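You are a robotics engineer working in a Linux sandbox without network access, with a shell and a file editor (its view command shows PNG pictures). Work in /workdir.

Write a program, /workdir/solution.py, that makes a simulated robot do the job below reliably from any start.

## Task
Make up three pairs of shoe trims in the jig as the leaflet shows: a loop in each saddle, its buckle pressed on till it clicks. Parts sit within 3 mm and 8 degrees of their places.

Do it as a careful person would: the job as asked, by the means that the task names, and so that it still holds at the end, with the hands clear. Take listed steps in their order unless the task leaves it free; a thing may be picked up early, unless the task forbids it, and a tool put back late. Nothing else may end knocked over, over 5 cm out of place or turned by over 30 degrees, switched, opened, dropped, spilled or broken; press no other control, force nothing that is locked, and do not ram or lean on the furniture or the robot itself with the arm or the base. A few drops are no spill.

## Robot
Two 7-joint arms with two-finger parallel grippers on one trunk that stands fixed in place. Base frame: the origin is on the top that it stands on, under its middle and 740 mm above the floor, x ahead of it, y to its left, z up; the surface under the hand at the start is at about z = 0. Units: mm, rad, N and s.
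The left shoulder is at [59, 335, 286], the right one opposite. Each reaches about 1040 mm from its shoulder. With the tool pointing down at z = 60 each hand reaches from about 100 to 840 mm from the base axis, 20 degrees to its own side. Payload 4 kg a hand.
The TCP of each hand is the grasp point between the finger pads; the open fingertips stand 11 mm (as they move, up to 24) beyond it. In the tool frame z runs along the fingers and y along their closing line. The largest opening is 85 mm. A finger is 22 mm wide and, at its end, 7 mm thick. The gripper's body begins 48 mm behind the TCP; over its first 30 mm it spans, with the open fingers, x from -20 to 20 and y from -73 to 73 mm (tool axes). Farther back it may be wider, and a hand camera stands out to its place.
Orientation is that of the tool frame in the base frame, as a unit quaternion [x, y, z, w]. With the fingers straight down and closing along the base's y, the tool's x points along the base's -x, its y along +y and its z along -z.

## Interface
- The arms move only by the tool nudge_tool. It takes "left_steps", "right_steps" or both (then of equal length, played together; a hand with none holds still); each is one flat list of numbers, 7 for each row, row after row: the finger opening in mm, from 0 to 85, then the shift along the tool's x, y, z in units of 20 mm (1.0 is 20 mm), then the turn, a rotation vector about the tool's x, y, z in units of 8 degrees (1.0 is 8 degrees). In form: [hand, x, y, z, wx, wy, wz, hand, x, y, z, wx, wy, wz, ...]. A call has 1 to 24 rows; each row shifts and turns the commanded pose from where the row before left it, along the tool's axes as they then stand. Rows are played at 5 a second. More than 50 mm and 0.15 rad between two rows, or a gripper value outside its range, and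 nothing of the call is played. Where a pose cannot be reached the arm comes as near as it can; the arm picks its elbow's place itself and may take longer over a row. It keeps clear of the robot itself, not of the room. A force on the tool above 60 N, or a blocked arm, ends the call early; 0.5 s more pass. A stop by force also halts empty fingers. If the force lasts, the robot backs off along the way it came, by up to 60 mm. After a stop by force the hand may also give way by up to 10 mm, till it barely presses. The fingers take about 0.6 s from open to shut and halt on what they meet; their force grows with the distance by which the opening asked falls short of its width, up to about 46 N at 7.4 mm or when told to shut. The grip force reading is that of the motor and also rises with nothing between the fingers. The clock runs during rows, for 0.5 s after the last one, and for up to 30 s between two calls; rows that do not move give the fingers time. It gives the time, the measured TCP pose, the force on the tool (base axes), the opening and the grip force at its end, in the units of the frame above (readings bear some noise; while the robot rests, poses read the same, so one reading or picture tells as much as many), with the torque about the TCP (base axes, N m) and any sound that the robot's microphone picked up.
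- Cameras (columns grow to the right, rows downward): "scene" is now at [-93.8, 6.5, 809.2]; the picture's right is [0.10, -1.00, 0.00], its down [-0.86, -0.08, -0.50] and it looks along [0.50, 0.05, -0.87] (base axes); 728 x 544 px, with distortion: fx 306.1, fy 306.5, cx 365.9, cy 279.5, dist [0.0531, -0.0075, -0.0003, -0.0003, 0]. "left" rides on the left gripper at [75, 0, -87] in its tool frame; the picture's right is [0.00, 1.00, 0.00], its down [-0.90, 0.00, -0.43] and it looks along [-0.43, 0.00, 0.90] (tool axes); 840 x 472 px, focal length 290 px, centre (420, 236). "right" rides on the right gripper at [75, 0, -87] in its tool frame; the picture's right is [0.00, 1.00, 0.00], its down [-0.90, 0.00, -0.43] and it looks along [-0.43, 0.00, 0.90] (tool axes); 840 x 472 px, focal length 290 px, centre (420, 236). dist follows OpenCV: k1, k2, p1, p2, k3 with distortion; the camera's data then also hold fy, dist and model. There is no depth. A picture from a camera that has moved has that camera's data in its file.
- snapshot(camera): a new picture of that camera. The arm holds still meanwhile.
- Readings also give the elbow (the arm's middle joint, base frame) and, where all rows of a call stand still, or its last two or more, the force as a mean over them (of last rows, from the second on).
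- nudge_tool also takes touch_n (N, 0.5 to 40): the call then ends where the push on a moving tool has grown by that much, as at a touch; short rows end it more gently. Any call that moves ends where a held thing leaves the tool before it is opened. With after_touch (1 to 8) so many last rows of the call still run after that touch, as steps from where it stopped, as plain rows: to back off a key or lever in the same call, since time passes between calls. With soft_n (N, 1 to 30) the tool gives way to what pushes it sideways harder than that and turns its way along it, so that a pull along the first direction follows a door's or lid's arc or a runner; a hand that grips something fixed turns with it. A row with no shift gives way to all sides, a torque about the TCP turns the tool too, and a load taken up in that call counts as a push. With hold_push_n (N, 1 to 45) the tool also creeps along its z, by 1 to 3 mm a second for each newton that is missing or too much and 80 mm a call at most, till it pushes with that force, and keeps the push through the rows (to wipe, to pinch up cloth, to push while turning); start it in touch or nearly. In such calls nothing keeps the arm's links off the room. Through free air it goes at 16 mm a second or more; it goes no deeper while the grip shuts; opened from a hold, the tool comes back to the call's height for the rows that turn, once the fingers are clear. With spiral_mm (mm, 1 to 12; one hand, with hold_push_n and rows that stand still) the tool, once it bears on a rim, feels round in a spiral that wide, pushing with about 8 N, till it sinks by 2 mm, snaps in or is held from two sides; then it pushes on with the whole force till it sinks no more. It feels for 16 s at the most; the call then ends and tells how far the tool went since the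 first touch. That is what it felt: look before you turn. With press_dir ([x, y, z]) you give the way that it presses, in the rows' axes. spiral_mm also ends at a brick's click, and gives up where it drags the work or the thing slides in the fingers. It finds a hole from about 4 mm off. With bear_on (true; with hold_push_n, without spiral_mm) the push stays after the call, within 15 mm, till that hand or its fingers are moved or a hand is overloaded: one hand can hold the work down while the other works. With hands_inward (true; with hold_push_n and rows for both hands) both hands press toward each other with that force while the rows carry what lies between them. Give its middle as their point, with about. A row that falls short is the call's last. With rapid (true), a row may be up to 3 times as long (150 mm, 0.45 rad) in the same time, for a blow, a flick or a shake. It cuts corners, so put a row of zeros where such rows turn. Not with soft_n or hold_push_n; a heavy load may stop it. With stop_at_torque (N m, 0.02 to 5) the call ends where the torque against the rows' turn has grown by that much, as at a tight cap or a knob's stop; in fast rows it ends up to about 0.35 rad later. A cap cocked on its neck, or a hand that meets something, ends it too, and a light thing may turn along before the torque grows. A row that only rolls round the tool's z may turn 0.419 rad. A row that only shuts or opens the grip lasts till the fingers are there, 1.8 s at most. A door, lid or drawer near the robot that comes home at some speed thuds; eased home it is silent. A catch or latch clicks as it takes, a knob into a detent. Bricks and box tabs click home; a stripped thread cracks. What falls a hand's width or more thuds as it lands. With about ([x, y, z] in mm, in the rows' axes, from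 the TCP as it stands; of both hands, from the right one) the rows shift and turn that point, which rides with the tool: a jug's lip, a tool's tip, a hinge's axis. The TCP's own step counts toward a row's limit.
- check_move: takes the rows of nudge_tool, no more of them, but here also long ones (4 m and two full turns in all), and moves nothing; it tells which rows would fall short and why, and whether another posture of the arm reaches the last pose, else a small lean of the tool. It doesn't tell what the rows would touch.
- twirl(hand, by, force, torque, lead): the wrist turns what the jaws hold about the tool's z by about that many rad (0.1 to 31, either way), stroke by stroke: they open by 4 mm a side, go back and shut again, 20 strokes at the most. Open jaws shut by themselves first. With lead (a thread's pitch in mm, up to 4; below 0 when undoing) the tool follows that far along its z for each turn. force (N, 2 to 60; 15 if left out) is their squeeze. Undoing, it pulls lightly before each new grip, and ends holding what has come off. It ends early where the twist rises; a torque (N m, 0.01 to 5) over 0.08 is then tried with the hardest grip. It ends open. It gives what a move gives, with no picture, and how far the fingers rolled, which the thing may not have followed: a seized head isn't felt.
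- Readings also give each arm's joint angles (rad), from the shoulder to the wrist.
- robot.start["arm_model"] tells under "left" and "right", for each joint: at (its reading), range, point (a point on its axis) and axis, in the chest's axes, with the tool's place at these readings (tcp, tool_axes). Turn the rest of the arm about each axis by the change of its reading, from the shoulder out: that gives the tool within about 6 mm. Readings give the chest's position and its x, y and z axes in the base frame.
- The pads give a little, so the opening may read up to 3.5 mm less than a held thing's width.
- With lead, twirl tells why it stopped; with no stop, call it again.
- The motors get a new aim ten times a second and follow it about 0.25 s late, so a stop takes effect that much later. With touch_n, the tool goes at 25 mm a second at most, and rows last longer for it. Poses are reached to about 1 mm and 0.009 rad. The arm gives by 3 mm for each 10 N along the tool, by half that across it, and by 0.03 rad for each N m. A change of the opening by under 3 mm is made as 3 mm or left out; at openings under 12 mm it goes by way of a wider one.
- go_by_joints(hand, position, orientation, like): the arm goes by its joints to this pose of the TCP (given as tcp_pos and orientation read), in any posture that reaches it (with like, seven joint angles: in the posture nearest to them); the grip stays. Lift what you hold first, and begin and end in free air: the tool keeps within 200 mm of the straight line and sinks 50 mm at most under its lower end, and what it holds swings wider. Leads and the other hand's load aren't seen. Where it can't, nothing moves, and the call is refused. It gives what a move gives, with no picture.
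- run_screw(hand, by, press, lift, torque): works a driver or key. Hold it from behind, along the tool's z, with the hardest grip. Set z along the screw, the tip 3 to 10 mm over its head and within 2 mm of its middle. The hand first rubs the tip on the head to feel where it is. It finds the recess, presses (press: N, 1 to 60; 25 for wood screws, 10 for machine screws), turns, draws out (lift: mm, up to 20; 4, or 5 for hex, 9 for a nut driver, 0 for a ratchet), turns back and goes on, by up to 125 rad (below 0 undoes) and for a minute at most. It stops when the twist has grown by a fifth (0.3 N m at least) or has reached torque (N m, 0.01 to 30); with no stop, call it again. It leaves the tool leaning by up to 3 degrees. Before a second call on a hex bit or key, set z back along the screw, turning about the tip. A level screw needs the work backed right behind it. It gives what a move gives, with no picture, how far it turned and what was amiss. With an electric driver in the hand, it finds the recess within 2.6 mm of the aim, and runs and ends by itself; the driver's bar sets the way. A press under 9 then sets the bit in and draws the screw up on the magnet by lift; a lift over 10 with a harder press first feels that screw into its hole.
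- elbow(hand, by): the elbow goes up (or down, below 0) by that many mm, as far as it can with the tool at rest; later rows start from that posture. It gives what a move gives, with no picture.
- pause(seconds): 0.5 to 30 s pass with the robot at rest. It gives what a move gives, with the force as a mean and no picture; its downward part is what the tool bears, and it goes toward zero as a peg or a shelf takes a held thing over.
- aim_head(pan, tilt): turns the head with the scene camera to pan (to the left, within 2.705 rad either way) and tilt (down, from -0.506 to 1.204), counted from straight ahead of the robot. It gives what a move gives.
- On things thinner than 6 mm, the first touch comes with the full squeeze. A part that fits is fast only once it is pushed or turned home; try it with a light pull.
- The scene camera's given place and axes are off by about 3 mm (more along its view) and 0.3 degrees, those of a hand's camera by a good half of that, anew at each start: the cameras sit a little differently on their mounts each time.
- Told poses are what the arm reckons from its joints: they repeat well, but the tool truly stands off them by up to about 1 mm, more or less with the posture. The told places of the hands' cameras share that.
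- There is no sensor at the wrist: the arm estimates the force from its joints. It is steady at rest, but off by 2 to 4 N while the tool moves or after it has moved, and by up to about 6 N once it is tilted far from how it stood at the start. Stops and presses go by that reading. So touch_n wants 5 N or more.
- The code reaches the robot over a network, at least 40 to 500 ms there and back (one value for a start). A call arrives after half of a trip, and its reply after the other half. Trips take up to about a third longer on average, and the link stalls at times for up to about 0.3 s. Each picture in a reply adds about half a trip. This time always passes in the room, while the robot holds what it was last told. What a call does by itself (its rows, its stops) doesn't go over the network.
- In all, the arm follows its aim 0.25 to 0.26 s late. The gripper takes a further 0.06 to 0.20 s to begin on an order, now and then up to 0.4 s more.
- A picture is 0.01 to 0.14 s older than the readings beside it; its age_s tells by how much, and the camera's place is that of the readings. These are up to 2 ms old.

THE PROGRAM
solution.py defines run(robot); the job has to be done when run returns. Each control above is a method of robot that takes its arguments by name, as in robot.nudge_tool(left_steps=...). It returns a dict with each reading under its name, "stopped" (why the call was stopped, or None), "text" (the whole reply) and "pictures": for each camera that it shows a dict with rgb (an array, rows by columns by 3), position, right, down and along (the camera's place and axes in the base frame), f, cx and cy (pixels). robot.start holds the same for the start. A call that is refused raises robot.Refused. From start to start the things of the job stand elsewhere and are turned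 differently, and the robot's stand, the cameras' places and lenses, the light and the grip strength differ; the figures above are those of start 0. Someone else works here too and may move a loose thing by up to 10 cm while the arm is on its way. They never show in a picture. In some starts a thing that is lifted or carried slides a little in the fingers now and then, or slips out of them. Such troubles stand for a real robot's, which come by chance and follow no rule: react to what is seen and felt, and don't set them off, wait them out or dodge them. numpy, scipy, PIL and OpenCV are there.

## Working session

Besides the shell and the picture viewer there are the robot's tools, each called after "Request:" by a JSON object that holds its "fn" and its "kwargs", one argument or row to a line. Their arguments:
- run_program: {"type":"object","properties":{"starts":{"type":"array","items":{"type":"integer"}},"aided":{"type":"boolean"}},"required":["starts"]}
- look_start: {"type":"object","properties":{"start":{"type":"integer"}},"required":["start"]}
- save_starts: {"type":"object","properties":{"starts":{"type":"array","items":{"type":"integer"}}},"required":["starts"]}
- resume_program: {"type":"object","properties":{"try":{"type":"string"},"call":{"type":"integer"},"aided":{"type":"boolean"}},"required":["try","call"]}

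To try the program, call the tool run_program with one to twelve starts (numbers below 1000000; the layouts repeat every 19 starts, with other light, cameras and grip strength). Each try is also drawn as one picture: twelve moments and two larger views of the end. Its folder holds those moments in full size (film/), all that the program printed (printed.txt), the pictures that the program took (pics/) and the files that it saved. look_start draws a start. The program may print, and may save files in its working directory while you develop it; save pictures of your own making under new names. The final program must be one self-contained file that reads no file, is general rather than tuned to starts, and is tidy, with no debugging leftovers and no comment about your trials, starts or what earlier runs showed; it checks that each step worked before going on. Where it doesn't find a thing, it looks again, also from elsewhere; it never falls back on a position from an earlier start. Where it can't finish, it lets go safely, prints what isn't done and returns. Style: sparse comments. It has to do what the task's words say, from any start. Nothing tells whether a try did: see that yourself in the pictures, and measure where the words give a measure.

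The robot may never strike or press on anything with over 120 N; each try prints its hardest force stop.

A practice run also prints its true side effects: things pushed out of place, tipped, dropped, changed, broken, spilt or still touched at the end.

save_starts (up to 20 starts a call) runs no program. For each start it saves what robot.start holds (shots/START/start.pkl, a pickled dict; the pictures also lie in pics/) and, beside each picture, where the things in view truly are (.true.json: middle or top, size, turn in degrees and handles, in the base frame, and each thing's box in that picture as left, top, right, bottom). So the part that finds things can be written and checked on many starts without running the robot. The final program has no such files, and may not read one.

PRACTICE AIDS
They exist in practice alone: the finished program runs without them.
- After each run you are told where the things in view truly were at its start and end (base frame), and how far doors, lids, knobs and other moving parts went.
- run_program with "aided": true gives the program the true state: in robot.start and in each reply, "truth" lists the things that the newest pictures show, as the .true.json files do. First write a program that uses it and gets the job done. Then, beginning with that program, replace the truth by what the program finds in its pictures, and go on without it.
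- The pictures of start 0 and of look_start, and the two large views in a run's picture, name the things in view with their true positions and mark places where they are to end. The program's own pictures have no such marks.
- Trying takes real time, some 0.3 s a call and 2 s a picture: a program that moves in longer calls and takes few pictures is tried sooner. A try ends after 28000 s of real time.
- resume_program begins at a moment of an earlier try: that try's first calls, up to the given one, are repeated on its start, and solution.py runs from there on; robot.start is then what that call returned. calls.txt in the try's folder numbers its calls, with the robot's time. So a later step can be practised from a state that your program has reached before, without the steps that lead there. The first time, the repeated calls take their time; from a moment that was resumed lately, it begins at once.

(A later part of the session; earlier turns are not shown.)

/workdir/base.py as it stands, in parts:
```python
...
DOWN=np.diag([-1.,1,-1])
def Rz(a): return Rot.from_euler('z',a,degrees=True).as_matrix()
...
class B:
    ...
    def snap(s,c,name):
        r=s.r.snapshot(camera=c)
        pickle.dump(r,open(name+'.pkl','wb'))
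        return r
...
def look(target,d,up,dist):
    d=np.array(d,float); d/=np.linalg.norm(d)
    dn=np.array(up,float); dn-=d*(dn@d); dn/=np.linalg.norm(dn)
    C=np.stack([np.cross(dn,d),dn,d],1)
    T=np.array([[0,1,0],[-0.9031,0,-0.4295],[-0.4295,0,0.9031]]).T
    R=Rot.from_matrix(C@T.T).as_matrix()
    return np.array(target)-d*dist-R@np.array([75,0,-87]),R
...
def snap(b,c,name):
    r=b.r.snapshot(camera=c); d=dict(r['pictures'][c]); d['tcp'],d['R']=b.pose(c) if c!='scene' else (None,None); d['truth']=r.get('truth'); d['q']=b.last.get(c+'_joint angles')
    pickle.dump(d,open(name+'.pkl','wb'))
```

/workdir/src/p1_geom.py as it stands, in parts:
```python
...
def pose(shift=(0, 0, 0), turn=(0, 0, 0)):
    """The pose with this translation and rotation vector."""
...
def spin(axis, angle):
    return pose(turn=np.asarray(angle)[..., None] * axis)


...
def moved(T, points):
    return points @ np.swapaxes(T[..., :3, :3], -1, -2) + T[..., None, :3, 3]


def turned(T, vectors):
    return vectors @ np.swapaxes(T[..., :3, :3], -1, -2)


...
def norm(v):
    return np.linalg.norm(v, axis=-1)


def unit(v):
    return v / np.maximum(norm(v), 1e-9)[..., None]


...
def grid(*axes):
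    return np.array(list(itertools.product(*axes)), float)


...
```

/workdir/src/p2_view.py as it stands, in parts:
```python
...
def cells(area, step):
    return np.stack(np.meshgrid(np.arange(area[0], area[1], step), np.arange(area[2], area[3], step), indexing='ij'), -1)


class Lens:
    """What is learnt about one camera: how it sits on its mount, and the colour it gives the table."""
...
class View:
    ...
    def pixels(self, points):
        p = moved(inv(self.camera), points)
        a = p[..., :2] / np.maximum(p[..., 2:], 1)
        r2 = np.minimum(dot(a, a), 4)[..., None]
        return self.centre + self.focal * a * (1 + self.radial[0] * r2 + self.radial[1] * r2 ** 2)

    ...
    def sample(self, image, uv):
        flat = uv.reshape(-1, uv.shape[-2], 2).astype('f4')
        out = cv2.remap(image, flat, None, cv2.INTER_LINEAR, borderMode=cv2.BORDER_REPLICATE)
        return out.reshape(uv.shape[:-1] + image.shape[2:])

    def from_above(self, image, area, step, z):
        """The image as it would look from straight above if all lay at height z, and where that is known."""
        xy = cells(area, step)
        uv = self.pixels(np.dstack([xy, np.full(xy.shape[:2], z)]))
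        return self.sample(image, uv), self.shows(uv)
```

```bash
cd /workdir/src && cat > p3_shapes.py <<'E'


# ---------------------------------------------------------------- shapes

def mirrored(items):
    """Pairs of points together with their mirror images in x and in y."""
    return np.concatenate([np.array(items, float) * [sx, sy, 1] for sx in (1, -1) for sy in (1, -1)])


def rectangle(x0, x1, y0, y1, z):
    corners = np.array([[x0, y0, z], [x1, y0, z], [x1, y1, z], [x0, y1, z]], float)
    return np.stack([corners, np.roll(corners, -1, 0)], 1)


def dotted(lines, spacing):
    """Points along straight lines, and the direction at each."""
    points, tangents = [], []
    for a, b in lines:
        n = max(1, round(norm(b - a) / spacing))
        points.append(a + (b - a) * (np.arange(n)[:, None] + .5) / n)
        tangents.append(np.tile(unit(b - a), (n, 1)))
    return np.concatenate(points), np.concatenate(tangents)


class Fixture:
    """A thing made of boxes that stands on the table and is recognised by its upper edges."""

    def __init__(self, boxes, lines, levels):
        self.boxes, self.levels = np.sort(boxes, 1), levels
        self.points, self.tangents = dotted(lines, 6)

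    def hides(self, eye, points):
        ray = (points - eye)[..., None, :] + 1e-9
        a, b = (self.boxes[:, 0] + .3 - eye) / ray, (self.boxes[:, 1] - .3 - eye) / ray
        enter, leave = np.minimum(a, b).max(-1), np.maximum(a, b).min(-1)
        return ((enter < leave) & (enter < .995)).any(-1)

    def outline(self, eye):
        return self.points, self.tangents, ~self.hides(eye, self.points)


SADDLES = grid((44, -44), (64, 0, -64), (0,))
SADDLE_BOXES = mirrored([[(35.2, -1, 0), (37.4, 19.1, 33)], [(25.4, 17, 0), (37.4, 19.1, 33)], [(25.4, -1, 0), (37.4, 19.1, 26)],
                         [(-1, -1, 0), (26, 9.9, 26)], [(11, -1, 0), (22, 8.8, 30.2)]])
SADDLE_LINES = mirrored([[(37.4, 0, 33), (37.4, 19.1, 33)], [(35.2, 0, 33), (35.2, 17, 33)], [(25.4, 19.1, 33), (37.4, 19.1, 33)],
                         [(25.4, 17, 33), (33.2, 17, 33)], [(11, 0, 34), (11, 8.8, 34)], [(22, 0, 30.2), (22, 8.8, 30.2)],
                         [(0, 9.85, 25.7), (11, 9.85, 25.7)], [(25.4, 9.85, 25.7), (25.4, 15.1, 25.7)]])
JIG = Fixture(np.concatenate([[[(-106, -100, 0), (82.5, 100, 12)]]] + [SADDLE_BOXES + s for s in SADDLES]),
              np.concatenate([rectangle(-105.9, 82.5, -99.7, 99.7, 11.2), rectangle(-102.6, -86.5, -60, 60, 12.5)]
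                             + [SADDLE_LINES + s for s in SADDLES]), levels=(12, 32))
REST = Fixture(np.array([[(-95, -80, 0), (95, 80, 6)]] + [[(-88, y - 9, 0), (88, y + 9, 18)] for y in (-60, 0, 60)], float),
               np.concatenate([rectangle(-95, 95, -79.7, 79.7, 5.5)] + [rectangle(-88, 88, y - 8.8, y + 8.8, 17.8) for y in (-60, 0, 60)]),
               levels=(6, 18))
E
cat > p4_match.py <<'E'


# ---------------------------------------------------------------- finding things

def edge_field(views, area, step, z):
    """The direction of the edges that lie at height z, as a doubled angle, averaged over the views."""
    total, count = 0, 0
    for view in views:
        top, known = view.from_above(view.image, area, step, z)
        gx, gy = cv2.Sobel(top, -1, 0, 1) / 8, cv2.Sobel(top, -1, 1, 0) / 8
        xx, yy, xy = dot(gx, gx), dot(gy, gy), dot(gx, gy)
        total = total + np.dstack([xx - yy, 2 * xy]) * (known / (xx + yy + .04 ** 2))[..., None]
        count = count + known
    return (total / np.maximum(count, 1)[..., None]).astype('f4')


def edge_match(field, points, tangents, step, blur):
    """For every cell, how well these edges fit when placed there."""
    half = int(norm(points[:, :2]).max() / step) + 2
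    kernel = np.zeros((2 * half + 1, 2 * half + 1, 2), 'f4')
    i, j = np.round(points[:, :2] / step + half).astype(int).T
    angle = 2 * np.arctan2(tangents[:, 1], tangents[:, 0])
    np.add.at(kernel, (i, j), -np.stack([np.cos(angle), np.sin(angle)], 1))
    score = sum(cv2.filter2D(field[..., c], -1, kernel[..., c], borderType=cv2.BORDER_CONSTANT) for c in (0, 1))
    return cv2.GaussianBlur(score, (0, 0), blur / step)


def peaks(scores, area, step, yaws, count, apart):
    """The best places in a stack of score maps, one map for each yaw: a list of (score, pose)."""
    best, xy, found = scores.max(0), cells(area, step), []
    for _ in range(count):
        i = np.unravel_index(best.argmax(), best.shape)
        found.append((best[i], pose([*xy[i], 0], Z * yaws[scores[:, i[0], i[1]].argmax()])))
        best = np.where(norm(xy - xy[i]) < apart, -np.inf, best)
    return found


def spot_fixture(shape, views, area, step, yaws, count=1):
    level = abs(shape.points[:, 2:] - shape.levels).argmin(1)
    fields = [edge_field(views, area, step, z) for z in shape.levels]
    scores = np.array([sum(edge_match(field, moved(T, shape.points[level == k]), turned(T, shape.tangents[level == k]), step, .5 * step)
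                           for k, field in enumerate(fields)) for T in spin(Z, yaws)])
    return peaks(scores / len(shape.points), area, step, yaws, count, 120)
E
cd /workdir && sed -i 's|        self.radial = picture.get(.dist., (0, 0))\[:2\]|&\n        self.image = np.log(cv2.GaussianBlur(self.rgb.astype("f4"), (0, 0), .6) + 20)|' src/p2_view.py && cat > dev.py <<'E'
import os; os.environ['OMP_NUM_THREADS']='1'
import pickle,time,glob,json,sys
from PIL import Image,ImageDraw
for f in sorted(glob.glob('/workdir/src/p[0-9]*.py')): exec(compile(open(f).read(),f,'exec'))
np.set_printoptions(precision=2,suppress=True,linewidth=200)
cv2.setNumThreads(1)
def yaw_of(T): return np.arctan2(T[1,0],T[0,0])/DEG
E
cat > /tmp/t1.py <<'E'
exec(open('/workdir/dev.py').read())
for i in list(range(21))+[36,39,58,1017]:
    s=pickle.load(open(f'shots/{i}/start.pkl','rb')); v=View(s['pictures']['scene'],Lens())
    t=time.time(); r=spot_fixture(JIG,[v],(60,600,-650,650),2,np.arange(-45,46,3)*DEG,2)
    r2=spot_fixture(REST,[v],(60,600,-750,650),2,np.arange(-90,90,3)*DEG,3)
    print(i,*['%.2f (%.0f %.0f %.0f)'%(s,*T[:2,3],yaw_of(T)) for s,T in r+r2],round(time.time()-t,1))
E
python /tmp/t1.py
```

```text
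0 0.63 (312 0 0) 0.22 (514 554 0) 0.58 (286 194 9) 0.49 (256 -252 -9) 0.32 (392 -6 -90) 3.1
1 0.57 (316 98 0) 0.15 (554 94 -15) 0.57 (312 320 0) 0.45 (208 -118 0) 0.29 (340 66 0) 3.2
2 0.68 (310 -50 0) 0.18 (410 458 0) 0.67 (318 158 0) 0.50 (246 -284 30) 0.35 (310 -82 0) 3.1
3 0.63 (268 50 0) 0.19 (328 536 0) 0.55 (262 272 0) 0.51 (262 -210 12) 0.33 (270 18 0) 3.1
4 0.56 (310 102 0) 0.17 (308 -504 0) 0.47 (286 334 -15) 0.43 (374 -150 6) 0.33 (310 70 0) 2.9
5 0.67 (258 -46 0) 0.17 (514 82 12) 0.56 (268 168 6) 0.46 (232 -296 -3) 0.30 (260 -78 0) 3.0
6 0.64 (312 2 0) 0.21 (520 568 0) 0.61 (260 228 -15) 0.53 (280 -256 -15) 0.35 (498 566 -90) 3.0
7 0.61 (268 52 0) 0.16 (272 230 0) 0.59 (262 272 0) 0.46 (314 -206 0) 0.35 (364 44 -90) 2.8
8 0.62 (314 96 0) 0.18 (390 556 0) 0.51 (374 342 0) 0.41 (302 -162 24) 0.31 (400 106 -87) 2.9
9 0.61 (266 48 0) 0.18 (370 562 0) 0.54 (314 276 3) 0.37 (140 -158 -12) 0.30 (304 140 0) 2.9
10 0.66 (308 44 0) 0.21 (404 558 0) 0.62 (308 272 -3) 0.46 (244 -190 24) 0.45 (310 136 0) 2.9
11 0.62 (310 56 0) 0.18 (386 512 0) 0.67 (310 268 3) 0.46 (242 -156 -21) 0.36 (392 46 -90) 2.8
12 0.65 (306 -52 0) 0.19 (508 522 0) 0.59 (196 156 3) 0.46 (226 -264 18) 0.32 (512 -614 0) 2.7
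13 0.58 (310 -302 0) 0.25 (512 282 0) 0.61 (262 -60 15) 0.40 (336 370 -90) 0.35 (492 278 -90) 3.0
14 0.62 (314 0 0) 0.23 (520 566 0) 0.60 (308 220 0) 0.43 (242 -230 -21) 0.34 (500 564 -90) 3.1
15 0.58 (314 98 0) 0.20 (306 -526 0) 0.62 (308 320 0) 0.42 (286 -146 -3) 0.33 (314 192 0) 2.8
16 0.66 (264 50 0) 0.16 (514 152 9) 0.59 (258 270 0) 0.37 (128 -172 12) 0.35 (344 58 -90) 3.0
17 0.70 (304 -4 0) 0.19 (378 446 0) 0.64 (298 218 0) 0.49 (238 -218 -24) 0.38 (304 86 0) 3.1
18 0.60 (310 96 0) 0.19 (388 576 -3) 0.66 (302 314 0) 0.51 (240 -160 12) 0.35 (312 188 0) 3.0
19 0.65 (306 -4 0) 0.21 (510 560 0) 0.60 (278 190 9) 0.51 (254 -260 -9) 0.32 (308 -36 3) 3.0
20 0.56 (312 104 0) 0.16 (388 502 0) 0.60 (306 324 0) 0.50 (204 -110 0) 0.32 (336 72 0) 3.0
36 0.67 (310 -4 0) 0.19 (408 466 -3) 0.64 (306 218 0) 0.48 (244 -218 -24) 0.41 (312 86 0) 2.9
39 0.62 (314 96 0) 0.15 (570 168 -12) 0.63 (310 316 0) 0.46 (208 -120 0) 0.36 (316 64 0) 3.1
58 0.55 (312 100 0) 0.16 (548 98 -15) 0.60 (306 318 0) 0.45 (202 -114 0) 0.28 (336 66 0) 3.2
1017 0.64 (320 50 0) 0.19 (396 534 -3) 0.58 (320 276 -3) 0.45 (322 142 0) 0.42 (256 -186 24) 2.9
```

```bash
cd /workdir && cat > ex8.py <<'E'
def run(robot):
    b=B(robot)
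    def jg(h,p,R,like):
        try:
            b.last=robot.go_by_joints(hand=h,position=[float(x) for x in p],orientation=[float(x) for x in Rot.from_matrix(R).as_quat()],like=like); print(h,b.pose(h)[0],b.last[h+'_joint angles'],b.last['time'])
        except robot.Refused as e: print('refused',e)
    jg('left',[300,80,200],DOWN,[.8,.5,0,1.8,0,.8,2.3])
    p,R=look([300,80,260],[0,1,0],[0,0,-1],230)
    jg('right',p,R,None); snap(b,'right','a0'); print(b.pose('left'))
    for g in(85,70,45,29):
        jg('left',[300,80,200],Rz(90)@DOWN,[.8,.5,0,1.8,0,.8,.8])
        b.last=robot.nudge_tool(left_steps=[g,0,0,0,0,0,0]*3); snap(b,'right',f'b{g}'); print(b.pose('left'),b.last['left_grip_width'])
    jg('left',[250,500,300],DOWN,None)
    p,R=look([20,0,150],[-.5,1,-.15],[0,0,-1],260); jg('right',p,R,None); snap(b,'right','c0')
    p,R=look([20,0,150],[-1,.1,-.5],[0,0,-1],260); jg('right',p,R,None); snap(b,'right','c1')
    jg('right',[250,-500,300],DOWN,None)
    for z in (30,100):
      for yaw in(0,90,180):
        for x in(200,):
            jg('left',[x,0,z+40],Rz(yaw)@DOWN,[1.1,.5,0,1.8,0,.8,2-yaw/57])
            R=b.pose('left')[1]; d=R.T@np.array([-10.,0,0])/20
            r=robot.check_move(left_steps=[29,*map(float,R.T@np.array([0,0,-2.])),0,0,0]+[29,*map(float,d),0,0,0]*15); print(z,yaw,{k:v for k,v in r.items() if k!='pictures'})
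E
cat base.py ex8.py > solution.py
```

```text
(no output)
```

Request:
{"fn": "run_program", "kwargs": {
  "starts": [0],
  "aided": true
}}

```text
start 0: the program ran to its end; ended at 87 s after 33 calls; force stops 0; side effects: none; picture: runs/012_start0/film.png
truly, at the start (base frame, mm): slotted loop middle [364.0, 112.0, 21.0], turned -100.0 degrees; slotted loop middle [374.0, 234.0, 15.0], turned -141.0 degrees; slotted loop middle [222.0, -106.0, 12.0], turned 19.0 degrees; slotted loop middle [368.0, 330.0, 6.0], turned 0.0 degrees; slotted loop middle [274.0, 214.0, 24.0], turned 145.0 degrees; slotted loop middle [265.0, 328.0, 6.0], turned -172.0 degrees; pronged buckle middle [203.0, -307.0, 23.0], turned -12.0 degrees; pronged buckle middle [313.0, -204.0, 23.0], turned -11.0 degrees; pronged buckle middle [224.0, -189.0, 23.0], turned -10.0 degrees; pronged buckle middle [302.0, -263.0, 23.0], turned -9.0 degrees; pronged buckle middle [214.0, -248.0, 23.0], turned -8.0 degrees; pronged buckle middle [292.0, -322.0, 23.0], turned -7.0 degrees; leaflet middle [562.0, -81.0, 133.0], turned -100.0 degrees; buckle rest middle [258.0, -255.0, 9.0], turned -100.0 degrees; loop rest middle [285.0, 194.0, 9.0], turned -81.0 degrees; gauge peg middle [355.0, 416.0, 45.0], turned -90.0 degrees
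truly, at the end (base frame, mm): slotted loop middle [364.0, 112.0, 21.0], turned -100.0 degrees; slotted loop middle [374.0, 234.0, 15.0], turned -141.0 degrees; slotted loop middle [222.0, -106.0, 12.0], turned 19.0 degrees; slotted loop middle [368.0, 330.0, 6.0], turned 0.0 degrees; slotted loop middle [274.0, 214.0, 24.0], turned 145.0 degrees; slotted loop middle [265.0, 328.0, 6.0], turned -172.0 degrees; pronged buckle middle [203.0, -307.0, 23.0], turned -12.0 degrees; pronged buckle middle [313.0, -204.0, 23.0], turned -11.0 degrees; pronged buckle middle [224.0, -189.0, 23.0], turned -10.0 degrees; pronged buckle middle [302.0, -263.0, 23.0], turned -9.0 degrees; pronged buckle middle [214.0, -248.0, 23.0], turned -8.0 degrees; pronged buckle middle [292.0, -322.0, 23.0], turned -7.0 degrees; loop rest middle [285.0, 194.0, 9.0], turned -81.0 degrees; buckle rest middle [258.0, -255.0, 9.0], turned -100.0 degrees; leather swatch middle [279.0, -650.0, 19.0], turned -90.0 degrees; leather swatch middle [201.0, -650.0, 19.0], turned -90.0 degrees
0, 50.0, 3.0], 'yaw': -90.0, 'tilt': 0, 'foot_top_z': [17.0, 20.0]}]}
left [ 2.002e+02 -1.000e-01  1.398e+02] [1.03, 0.361, -0.171, 2.042, 0.084, 0.744, -1.251] 86.5
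100 180 {'stopped': None, 'text': 'every row is in reach', 'every row is in reach': '', 'truth': [{'name': 'slotted loop', 'centre': [364.0, 112.0, 21.0], 'size': [66.0, 29.0, 12.0], 'yaw': -100.0, 'tilt': 6, 'foot_top_z': [12.0, 30.0]}, {'name': 'slotted loop', 'centre': [374.0, 234.0, 15.0], 'size': [66.0, 29.0, 12.0], 'yaw': -141.0, 'tilt': 17, 'foot_top_z': [-1.0, 31.0]}, {'name': 'slotted loop', 'centre': [222.0, -106.0, 12.0], 'size': [66.0, 29.0, 12.0], 'yaw': 19.0, 'tilt': 11, 'foot_top_z': [-1.0, 25.0]}, {'name': 'slotted loop', 'centre': [368.0, 330.0, 6.0], 'size': [66.0, 29.0, 12.0], 'yaw': 0.0, 'tilt': 0, 'foot_top_z': [0.0, 12.0]}, {'name': 'slotted loop', 'centre': [274.0, 214.0, 24.0], 'size': [66.0, 29.0, 12.0], 'yaw': 145.0, 'tilt': 0, 'foot_top_z': [18.0, 30.0]}, {'name': 'slotted loop', 'centre': [265.0, 328.0, 6.0], 'size': [66.0, 29.0, 12.0], 'yaw': -172.0, 'tilt': 0, 'foot_top_z': [0.0, 12.0]}, {'name': 'pronged buckle', 'centre': [203.0, -307.0, 23.0], 'size': [56.0, 29.0, 9.0], 'yaw': -12.0, 'tilt': 0, 'foot_top_z': [18.0, 27.0]}, {'name': 'pronged buckle', 'centre': [313.0, -204.0, 23.0], 'size': [56.0, 29.0, 9.0], 'yaw': -11.0, 'tilt': 0, 'foot_top_z': [18.0, 27.0]}, {'name': 'pronged buckle', 'centre': [224.0, -189.0, 23.0], 'size': [56.0, 29.0, 9.0], 'yaw': -10.0, 'tilt': 0, 'foot_top_z': [18.0, 27.0]}, {'name': 'pronged buckle', 'centre': [302.0, -263.0, 23.0], 'size': [56.0, 29.0, 9.0], 'yaw': -9.0, 'tilt': 0, 'foot_top_z': [18.0, 27.0]}, {'name': 'pronged buckle', 'centre': [214.0, -248.0, 23.0], 'size': [56.0, 29.0, 9.0], 'yaw': -8.0, 'tilt': 0, 'foot_top_z': [18.0, 27.0]}, {'name': 'pronged buckle', 'centre': [292.0, -322.0, 23.0], 'size': [56.0, 29.0, 9.0], 'yaw': -7.0, 'tilt': 0, 'foot_top_z': [18.0, 27.0]}, {'name': 'loop rest', 'centre':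 [285.0, 194.0, 9.0], 'size': [160.0, 190.0, 18.0], 'yaw': -81.0, 'tilt': 0, 'foot_top_z': [0.0, 18.0]}, {'name': 'buckle rest', 'centre': [258.0, -255.0, 9.0], 'size': [160.0, 190.0, 18.0], 'yaw': -100.0, 'tilt': 0, 'foot_top_z': [0.0, 18.0]}, {'name': 'leather swatch', 'centre': [279.0, -650.0, 19.0], 'size': [76.0, 50.0, 3.0], 'yaw': -90.0, 'tilt': 0, 'foot_top_z': [17.0, 20.0]}, {'name': 'leather swatch', 'centre': [201.0, -650.0, 19.0], 'size': [141.0, 50.0, 3.0], 'yaw': -90.0, 'tilt': 0, 'foot_top_z': [17.0, 20.0]}]}
```

```bash
cd /workdir && cut -c1-330 runs/012_start0/printed.txt | sed "s/'truth.*//" | grep -v '^ ' | tail -22; cat > /tmp/t3.py <<'E'
exec(open('/workdir/dev.py').read())
def load(n): 
    d=pickle.load(open(f'runs/012_start0/{n}.pkl','rb')); return View(d,Lens())
def plane(v,o,a,b,ra,rb,s=2,g=20):
    A,Bb=np.meshgrid(np.arange(ra[0],ra[1],1/s),np.arange(rb[1],rb[0],-1/s))
    im=v.sample(v.rgb,v.pixels(np.array(o)+A[...,None]*a+Bb[...,None]*b)); im=Image.fromarray((255*(im/255)**.6).astype('u1')); d=ImageDraw.Draw(im)
    for x in range(-(-ra[0]//g)*g,ra[1],g): d.line([(x-ra[0])*s,0,(x-ra[0])*s,6],fill='yellow'); d.text(((x-ra[0])*s-6,6),str(x),fill='red')
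    for x in range(-(-ra[0]//g)*g,ra[1],g):
        for y in range(-(-rb[0]//g)*g,rb[1],g):
            u,w=(x-ra[0])*s,(rb[1]-y)*s; d.ellipse([u-1,w-1,u+1,w+1],fill='cyan'); d.text((0,w-5),str(y),fill='red')
    return im
ims=[plane(load('a0'),[300,80,200],X,Z,(-120,80),(-40,260))]+[plane(load(f'b{g}'),[300,80,200],X,Z,(-90,90),(-40,260)) for g in(85,70,29)]
ims2=[plane(load('c0'),[0,0,0],X,Z,(-200,200),(-40,360),1,40),Image.fromarray(load('c1').rgb)]
W=Image.new('RGB',(1480,1080)); x=0
for i in ims: W.paste(i,(x,0)); x+=i.width
W.paste(ims2[0],(0,600)); W.paste(ims2[1],(420,600)); W.save('v/a.png')
E
python /tmp/t3.py
```

```text
left [299.6  80.2 199.9] [0.635, 0.234, -0.204, 1.977, 0.063, 0.937, 0.696] 10.6
(array([299.5,  80.2, 199.9]), array([[ 0.00141442, -0.999998  ,  0.00141243],
left [299.5  80.2 199.9] [0.635, 0.234, -0.204, 1.977, 0.063, 0.937, 0.696] 13.2
(array([299.6,  80.2, 199.9]), array([[ 0.00141442, -0.999998  ,  0.00141243],
left [299.5  80.2 199.9] [0.635, 0.234, -0.204, 1.977, 0.063, 0.937, 0.696] 15.8
(array([299.5,  80.2, 199.9]), array([[ 0.00141442, -0.999998  ,  0.00141243],
left [250.1 500.1 300. ] [-1.923, -0.183, -0.977, 1.962, -0.161, 1.285, -2.143] 26.4
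refused it found no way there; nothing moved
right [166.4 -14.8 189.4] [-0.005, 1.552, -1.208, 1.602, -0.037, 1.452, 1.932] 29.7
right [ 250.  -500.2  300.1] [-0.75, -0.105, -0.012, 1.981, -0.002, 1.267, -2.402] 43.1
left [200.    0.2  70.2] [0.941, 0.532, -0.298, 2.115, 0.291, 0.532, 1.684] 55.0
30 0 {'stopped': None, 'text': "left hand would fall short: row 11, 12, 13, 14, 15, 16 (row 11: the arm would meet the robot's body; short by 8.0 mm and 0.0 rad; no clear posture reaches the last pose from here)", 'left hand would fall short': "row 11, 12, 13, 14, 15, 16 (row 11: the arm would meet the robot's body; short by 8.0
left [200.1   0.   70.1] [1.016, 0.522, -0.204, 2.115, 0.206, 0.524, 0.201] 60.1
30 90 {'stopped': None, 'text': "left hand would fall short: row 12, 13, 14, 15, 16 (row 12: the arm would meet the robot's body; short by 6.0 mm and 0.0 rad; no clear posture reaches the last pose from here)", 'left hand would fall short': "row 12, 13, 14, 15, 16 (row 12: the arm would meet the robot's body; short by 6.0 mm and
left [1.998e+02 1.000e-01 6.970e+01] [1.04, 0.517, -0.166, 2.121, 0.162, 0.513, -1.33] 65.5
30 180 {'stopped': None, 'text': "left hand would fall short: row 15, 16 (row 15: the arm would meet the robot's body; short by 10.0 mm and 0.0 rad; no clear posture reaches the last pose from here)", 'left hand would fall short': "row 15, 16 (row 15: the arm would meet the robot's body; short by 10.0 mm and 0.0 rad; no clear po
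left [ 2.001e+02 -1.000e-01  1.405e+02] [1.028, 0.36, -0.18, 2.042, 0.096, 0.742, 1.874] 75.6
100 0 {'stopped': None, 'text': "left hand would fall short: row 13, 14, 15, 16 (row 13: the arm would meet the robot's body; short by 10.0 mm and 0.0 rad; no clear posture reaches the last pose from here; it does with the tool turned by [0.524, 0.0, 0.0] rad about the base axes)", 'left hand would fall short': "row 13, 14, 15, 
left [ 2.005e+02 -1.000e-01  1.398e+02] [1.03, 0.363, -0.171, 2.039, 0.086, 0.747, 0.318] 81.1
100 90 {'stopped': None, 'text': "left hand would fall short: row 15, 16 (row 15: the arm would meet the robot's body; short by 7.0 mm and 0.0 rad; no clear posture reaches the last pose from here)", 'left hand would fall short': "row 15, 16 (row 15: the arm would meet the robot's body; short by 7.0 mm and 0.0 rad; no clear post
left [ 2.002e+02 -1.000e-01  1.398e+02] [1.03, 0.361, -0.171, 2.042, 0.084, 0.744, -1.251] 86.5
100 180 {'stopped': None, 'text': 'every row is in reach', 'every row is in reach': '', 
```

View /workdir/v/a.png

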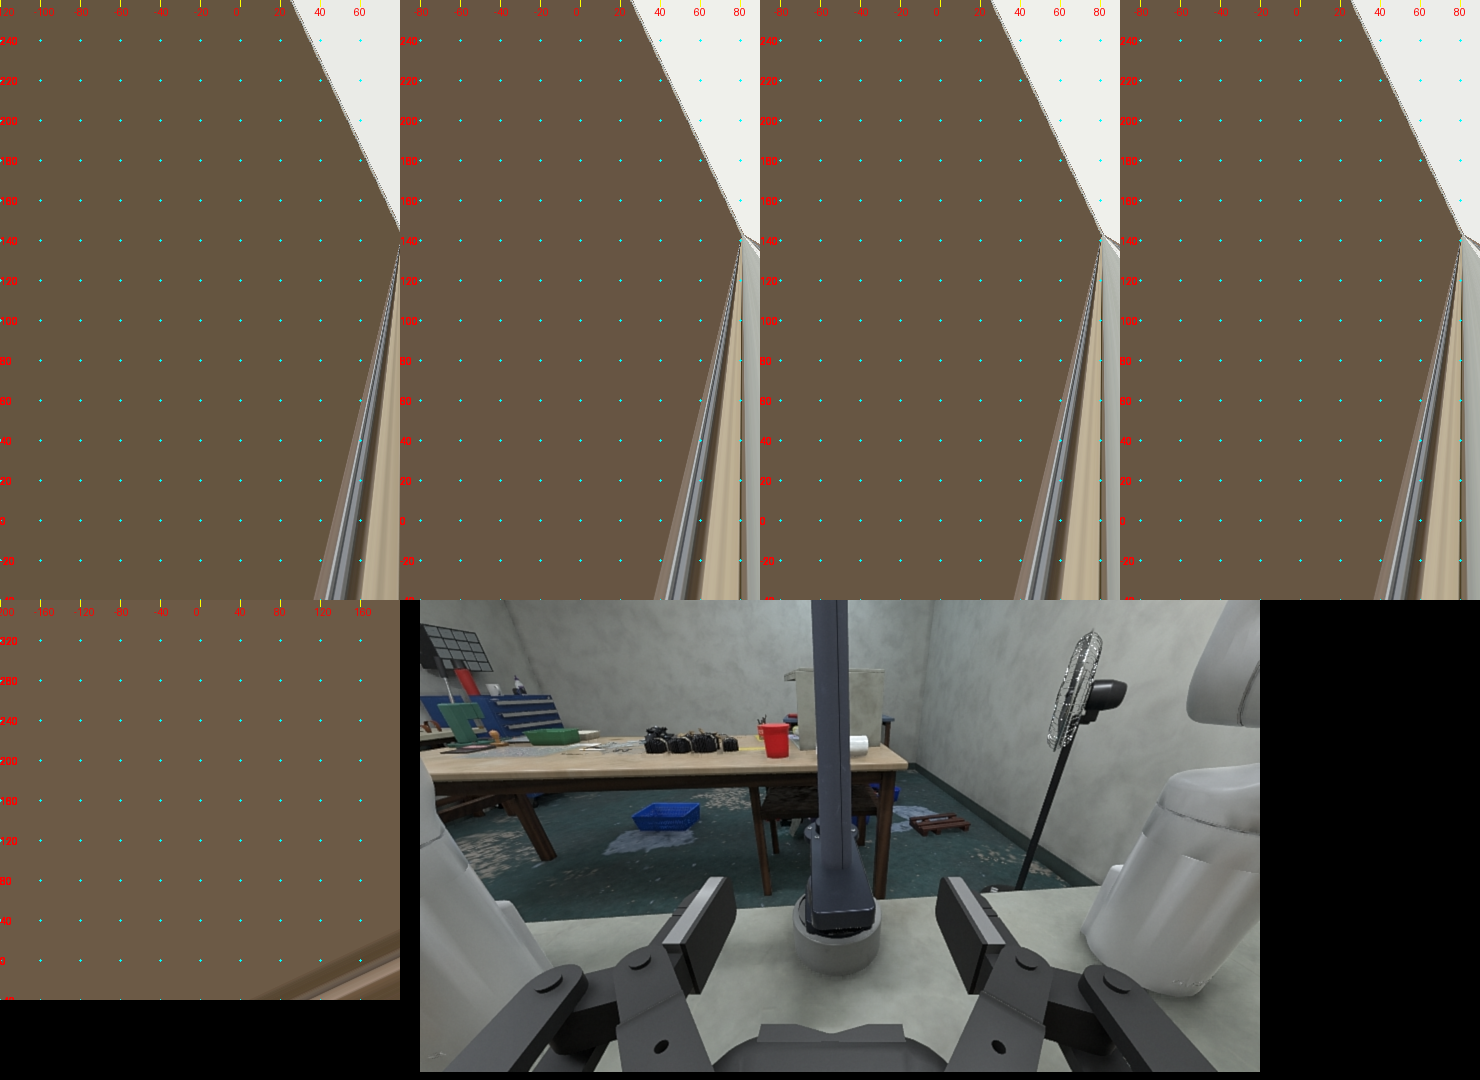

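```bash
cd /workdir && cat > ex8.py <<'E'
def run(robot):
    b=B(robot)
    def jg(h,p,R,like):
        try:
            b.last=robot.go_by_joints(hand=h,position=[float(x) for x in p],orientation=[float(x) for x in Rot.from_matrix(R).as_quat()],like=like); print(h,b.pose(h)[0],b.last[h+'_joint angles'],b.last['time'])
        except robot.Refused as e: print('refused',e)
    jg('left',[300,180,200],DOWN,[.8,.5,0,1.8,0,.8,2.3])
    p,R=look([300,180,230],[0,1,-.45],[0,0,-1],300)
    jg('right',p,R,None); snap(b,'right','a0')
    jg('left',[300,180,200],Rz(90)@DOWN,[.8,.5,0,1.8,0,.8,.8])
    for g in(85,70,45,29):
        b.last=robot.nudge_tool(left_steps=[g,0,0,0,0,0,0]*3); snap(b,'right',f'b{g}'); print(b.last['left_grip_width'])
E
cat base.py ex8.py > solution.py
```

```text
(no output)
```

Request:
{"fn": "run_program", "kwargs": {
  "starts": [0],
  "aided": true
}}

```text
start 0: the program ran to its end; ended at 30 s after 12 calls; force stops 0; side effects: none; picture: runs/013_start0/film.png
truly, at the start (base frame, mm): slotted loop middle [364.0, 112.0, 21.0], turned -100.0 degrees; slotted loop middle [374.0, 234.0, 15.0], turned -141.0 degrees; slotted loop middle [222.0, -106.0, 12.0], turned 19.0 degrees; slotted loop middle [368.0, 330.0, 6.0], turned 0.0 degrees; slotted loop middle [274.0, 214.0, 24.0], turned 145.0 degrees; slotted loop middle [265.0, 328.0, 6.0], turned -172.0 degrees; pronged buckle middle [203.0, -307.0, 23.0], turned -12.0 degrees; pronged buckle middle [313.0, -204.0, 23.0], turned -11.0 degrees; pronged buckle middle [224.0, -189.0, 23.0], turned -10.0 degrees; pronged buckle middle [302.0, -263.0, 23.0], turned -9.0 degrees; pronged buckle middle [214.0, -248.0, 23.0], turned -8.0 degrees; pronged buckle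 middle [292.0, -322.0, 23.0], turned -7.0 degrees; leaflet middle [562.0, -81.0, 133.0], turned -100.0 degrees; buckle rest middle [258.0, -255.0, 9.0], turned -100.0 degrees; loop rest middle [285.0, 194.0, 9.0], turned -81.0 degrees; gauge peg middle [355.0, 416.0, 45.0], turned -90.0 degrees
truly, at the end (base frame, mm): slotted loop middle [364.0, 112.0, 21.0], turned -100.0 degrees; slotted loop middle [374.0, 234.0, 15.0], turned -141.0 degrees; slotted loop middle [222.0, -106.0, 12.0], turned 19.0 degrees; slotted loop middle [368.0, 330.0, 6.0], turned 0.0 degrees; slotted loop middle [274.0, 214.0, 24.0], turned 145.0 degrees; slotted loop middle [265.0, 328.0, 6.0], turned -172.0 degrees; pronged buckle middle [203.0, -307.0, 23.0], turned -12.0 degrees; pronged buckle middle [313.0, -204.0, 23.0], turned -11.0 degrees; pronged buckle middle [224.0, -189.0, 23.0], turned -10.0 degrees; pronged buckle middle [302.0, -263.0, 23.0], turned -9.0 degrees; pronged buckle middle [214.0, -248.0, 23.0], turned -8.0 degrees; pronged buckle middle [292.0, -322.0, 23.0], turned -7.0 degrees; loop rest middle [285.0, 194.0, 9.0], turned -81.0 degrees; wide hole punch middle [305.0, 416.0, 34.0], turned -90.0 degrees; gauge peg middle [355.0, 416.0, 45.0], turned -90.0 degrees; knurled nut middle [235.0, 425.0, 8.0], turned -90.0 degrees
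left [300.2 179.7 200.1] [0.442, 0.094, -0.126, 2.147, 0.017, 0.902, 2.571] 2.7
right [300.   -5.  280.1] [-0.681, 1.293, -1.168, 2.517, -1.908, 0.538, -2.695] 17.9
left [300.  180.2 199.5] [0.525, 0.089, -0.03, 2.154, 0.002, 0.899, 1.019] 23.3
85.3
70.5
45.2
29.1
```

```bash
cd /workdir; cat runs/013_start0/printed.txt; sed -i 's/012_/013_/; s/300,80,200/300,180,200/g; /^ims2/d; s/^W.paste(ims2.*/W.save("v\/a.png")/; s/1480,1080/1480,600/' /tmp/t3.py; python /tmp/t3.py
```

```text
left [300.2 179.7 200.1] [0.442, 0.094, -0.126, 2.147, 0.017, 0.902, 2.571] 2.7
right [300.   -5.  280.1] [-0.681, 1.293, -1.168, 2.517, -1.908, 0.538, -2.695] 17.9
left [300.  180.2 199.5] [0.525, 0.089, -0.03, 2.154, 0.002, 0.899, 1.019] 23.3
85.3
70.5
45.2
29.1
```

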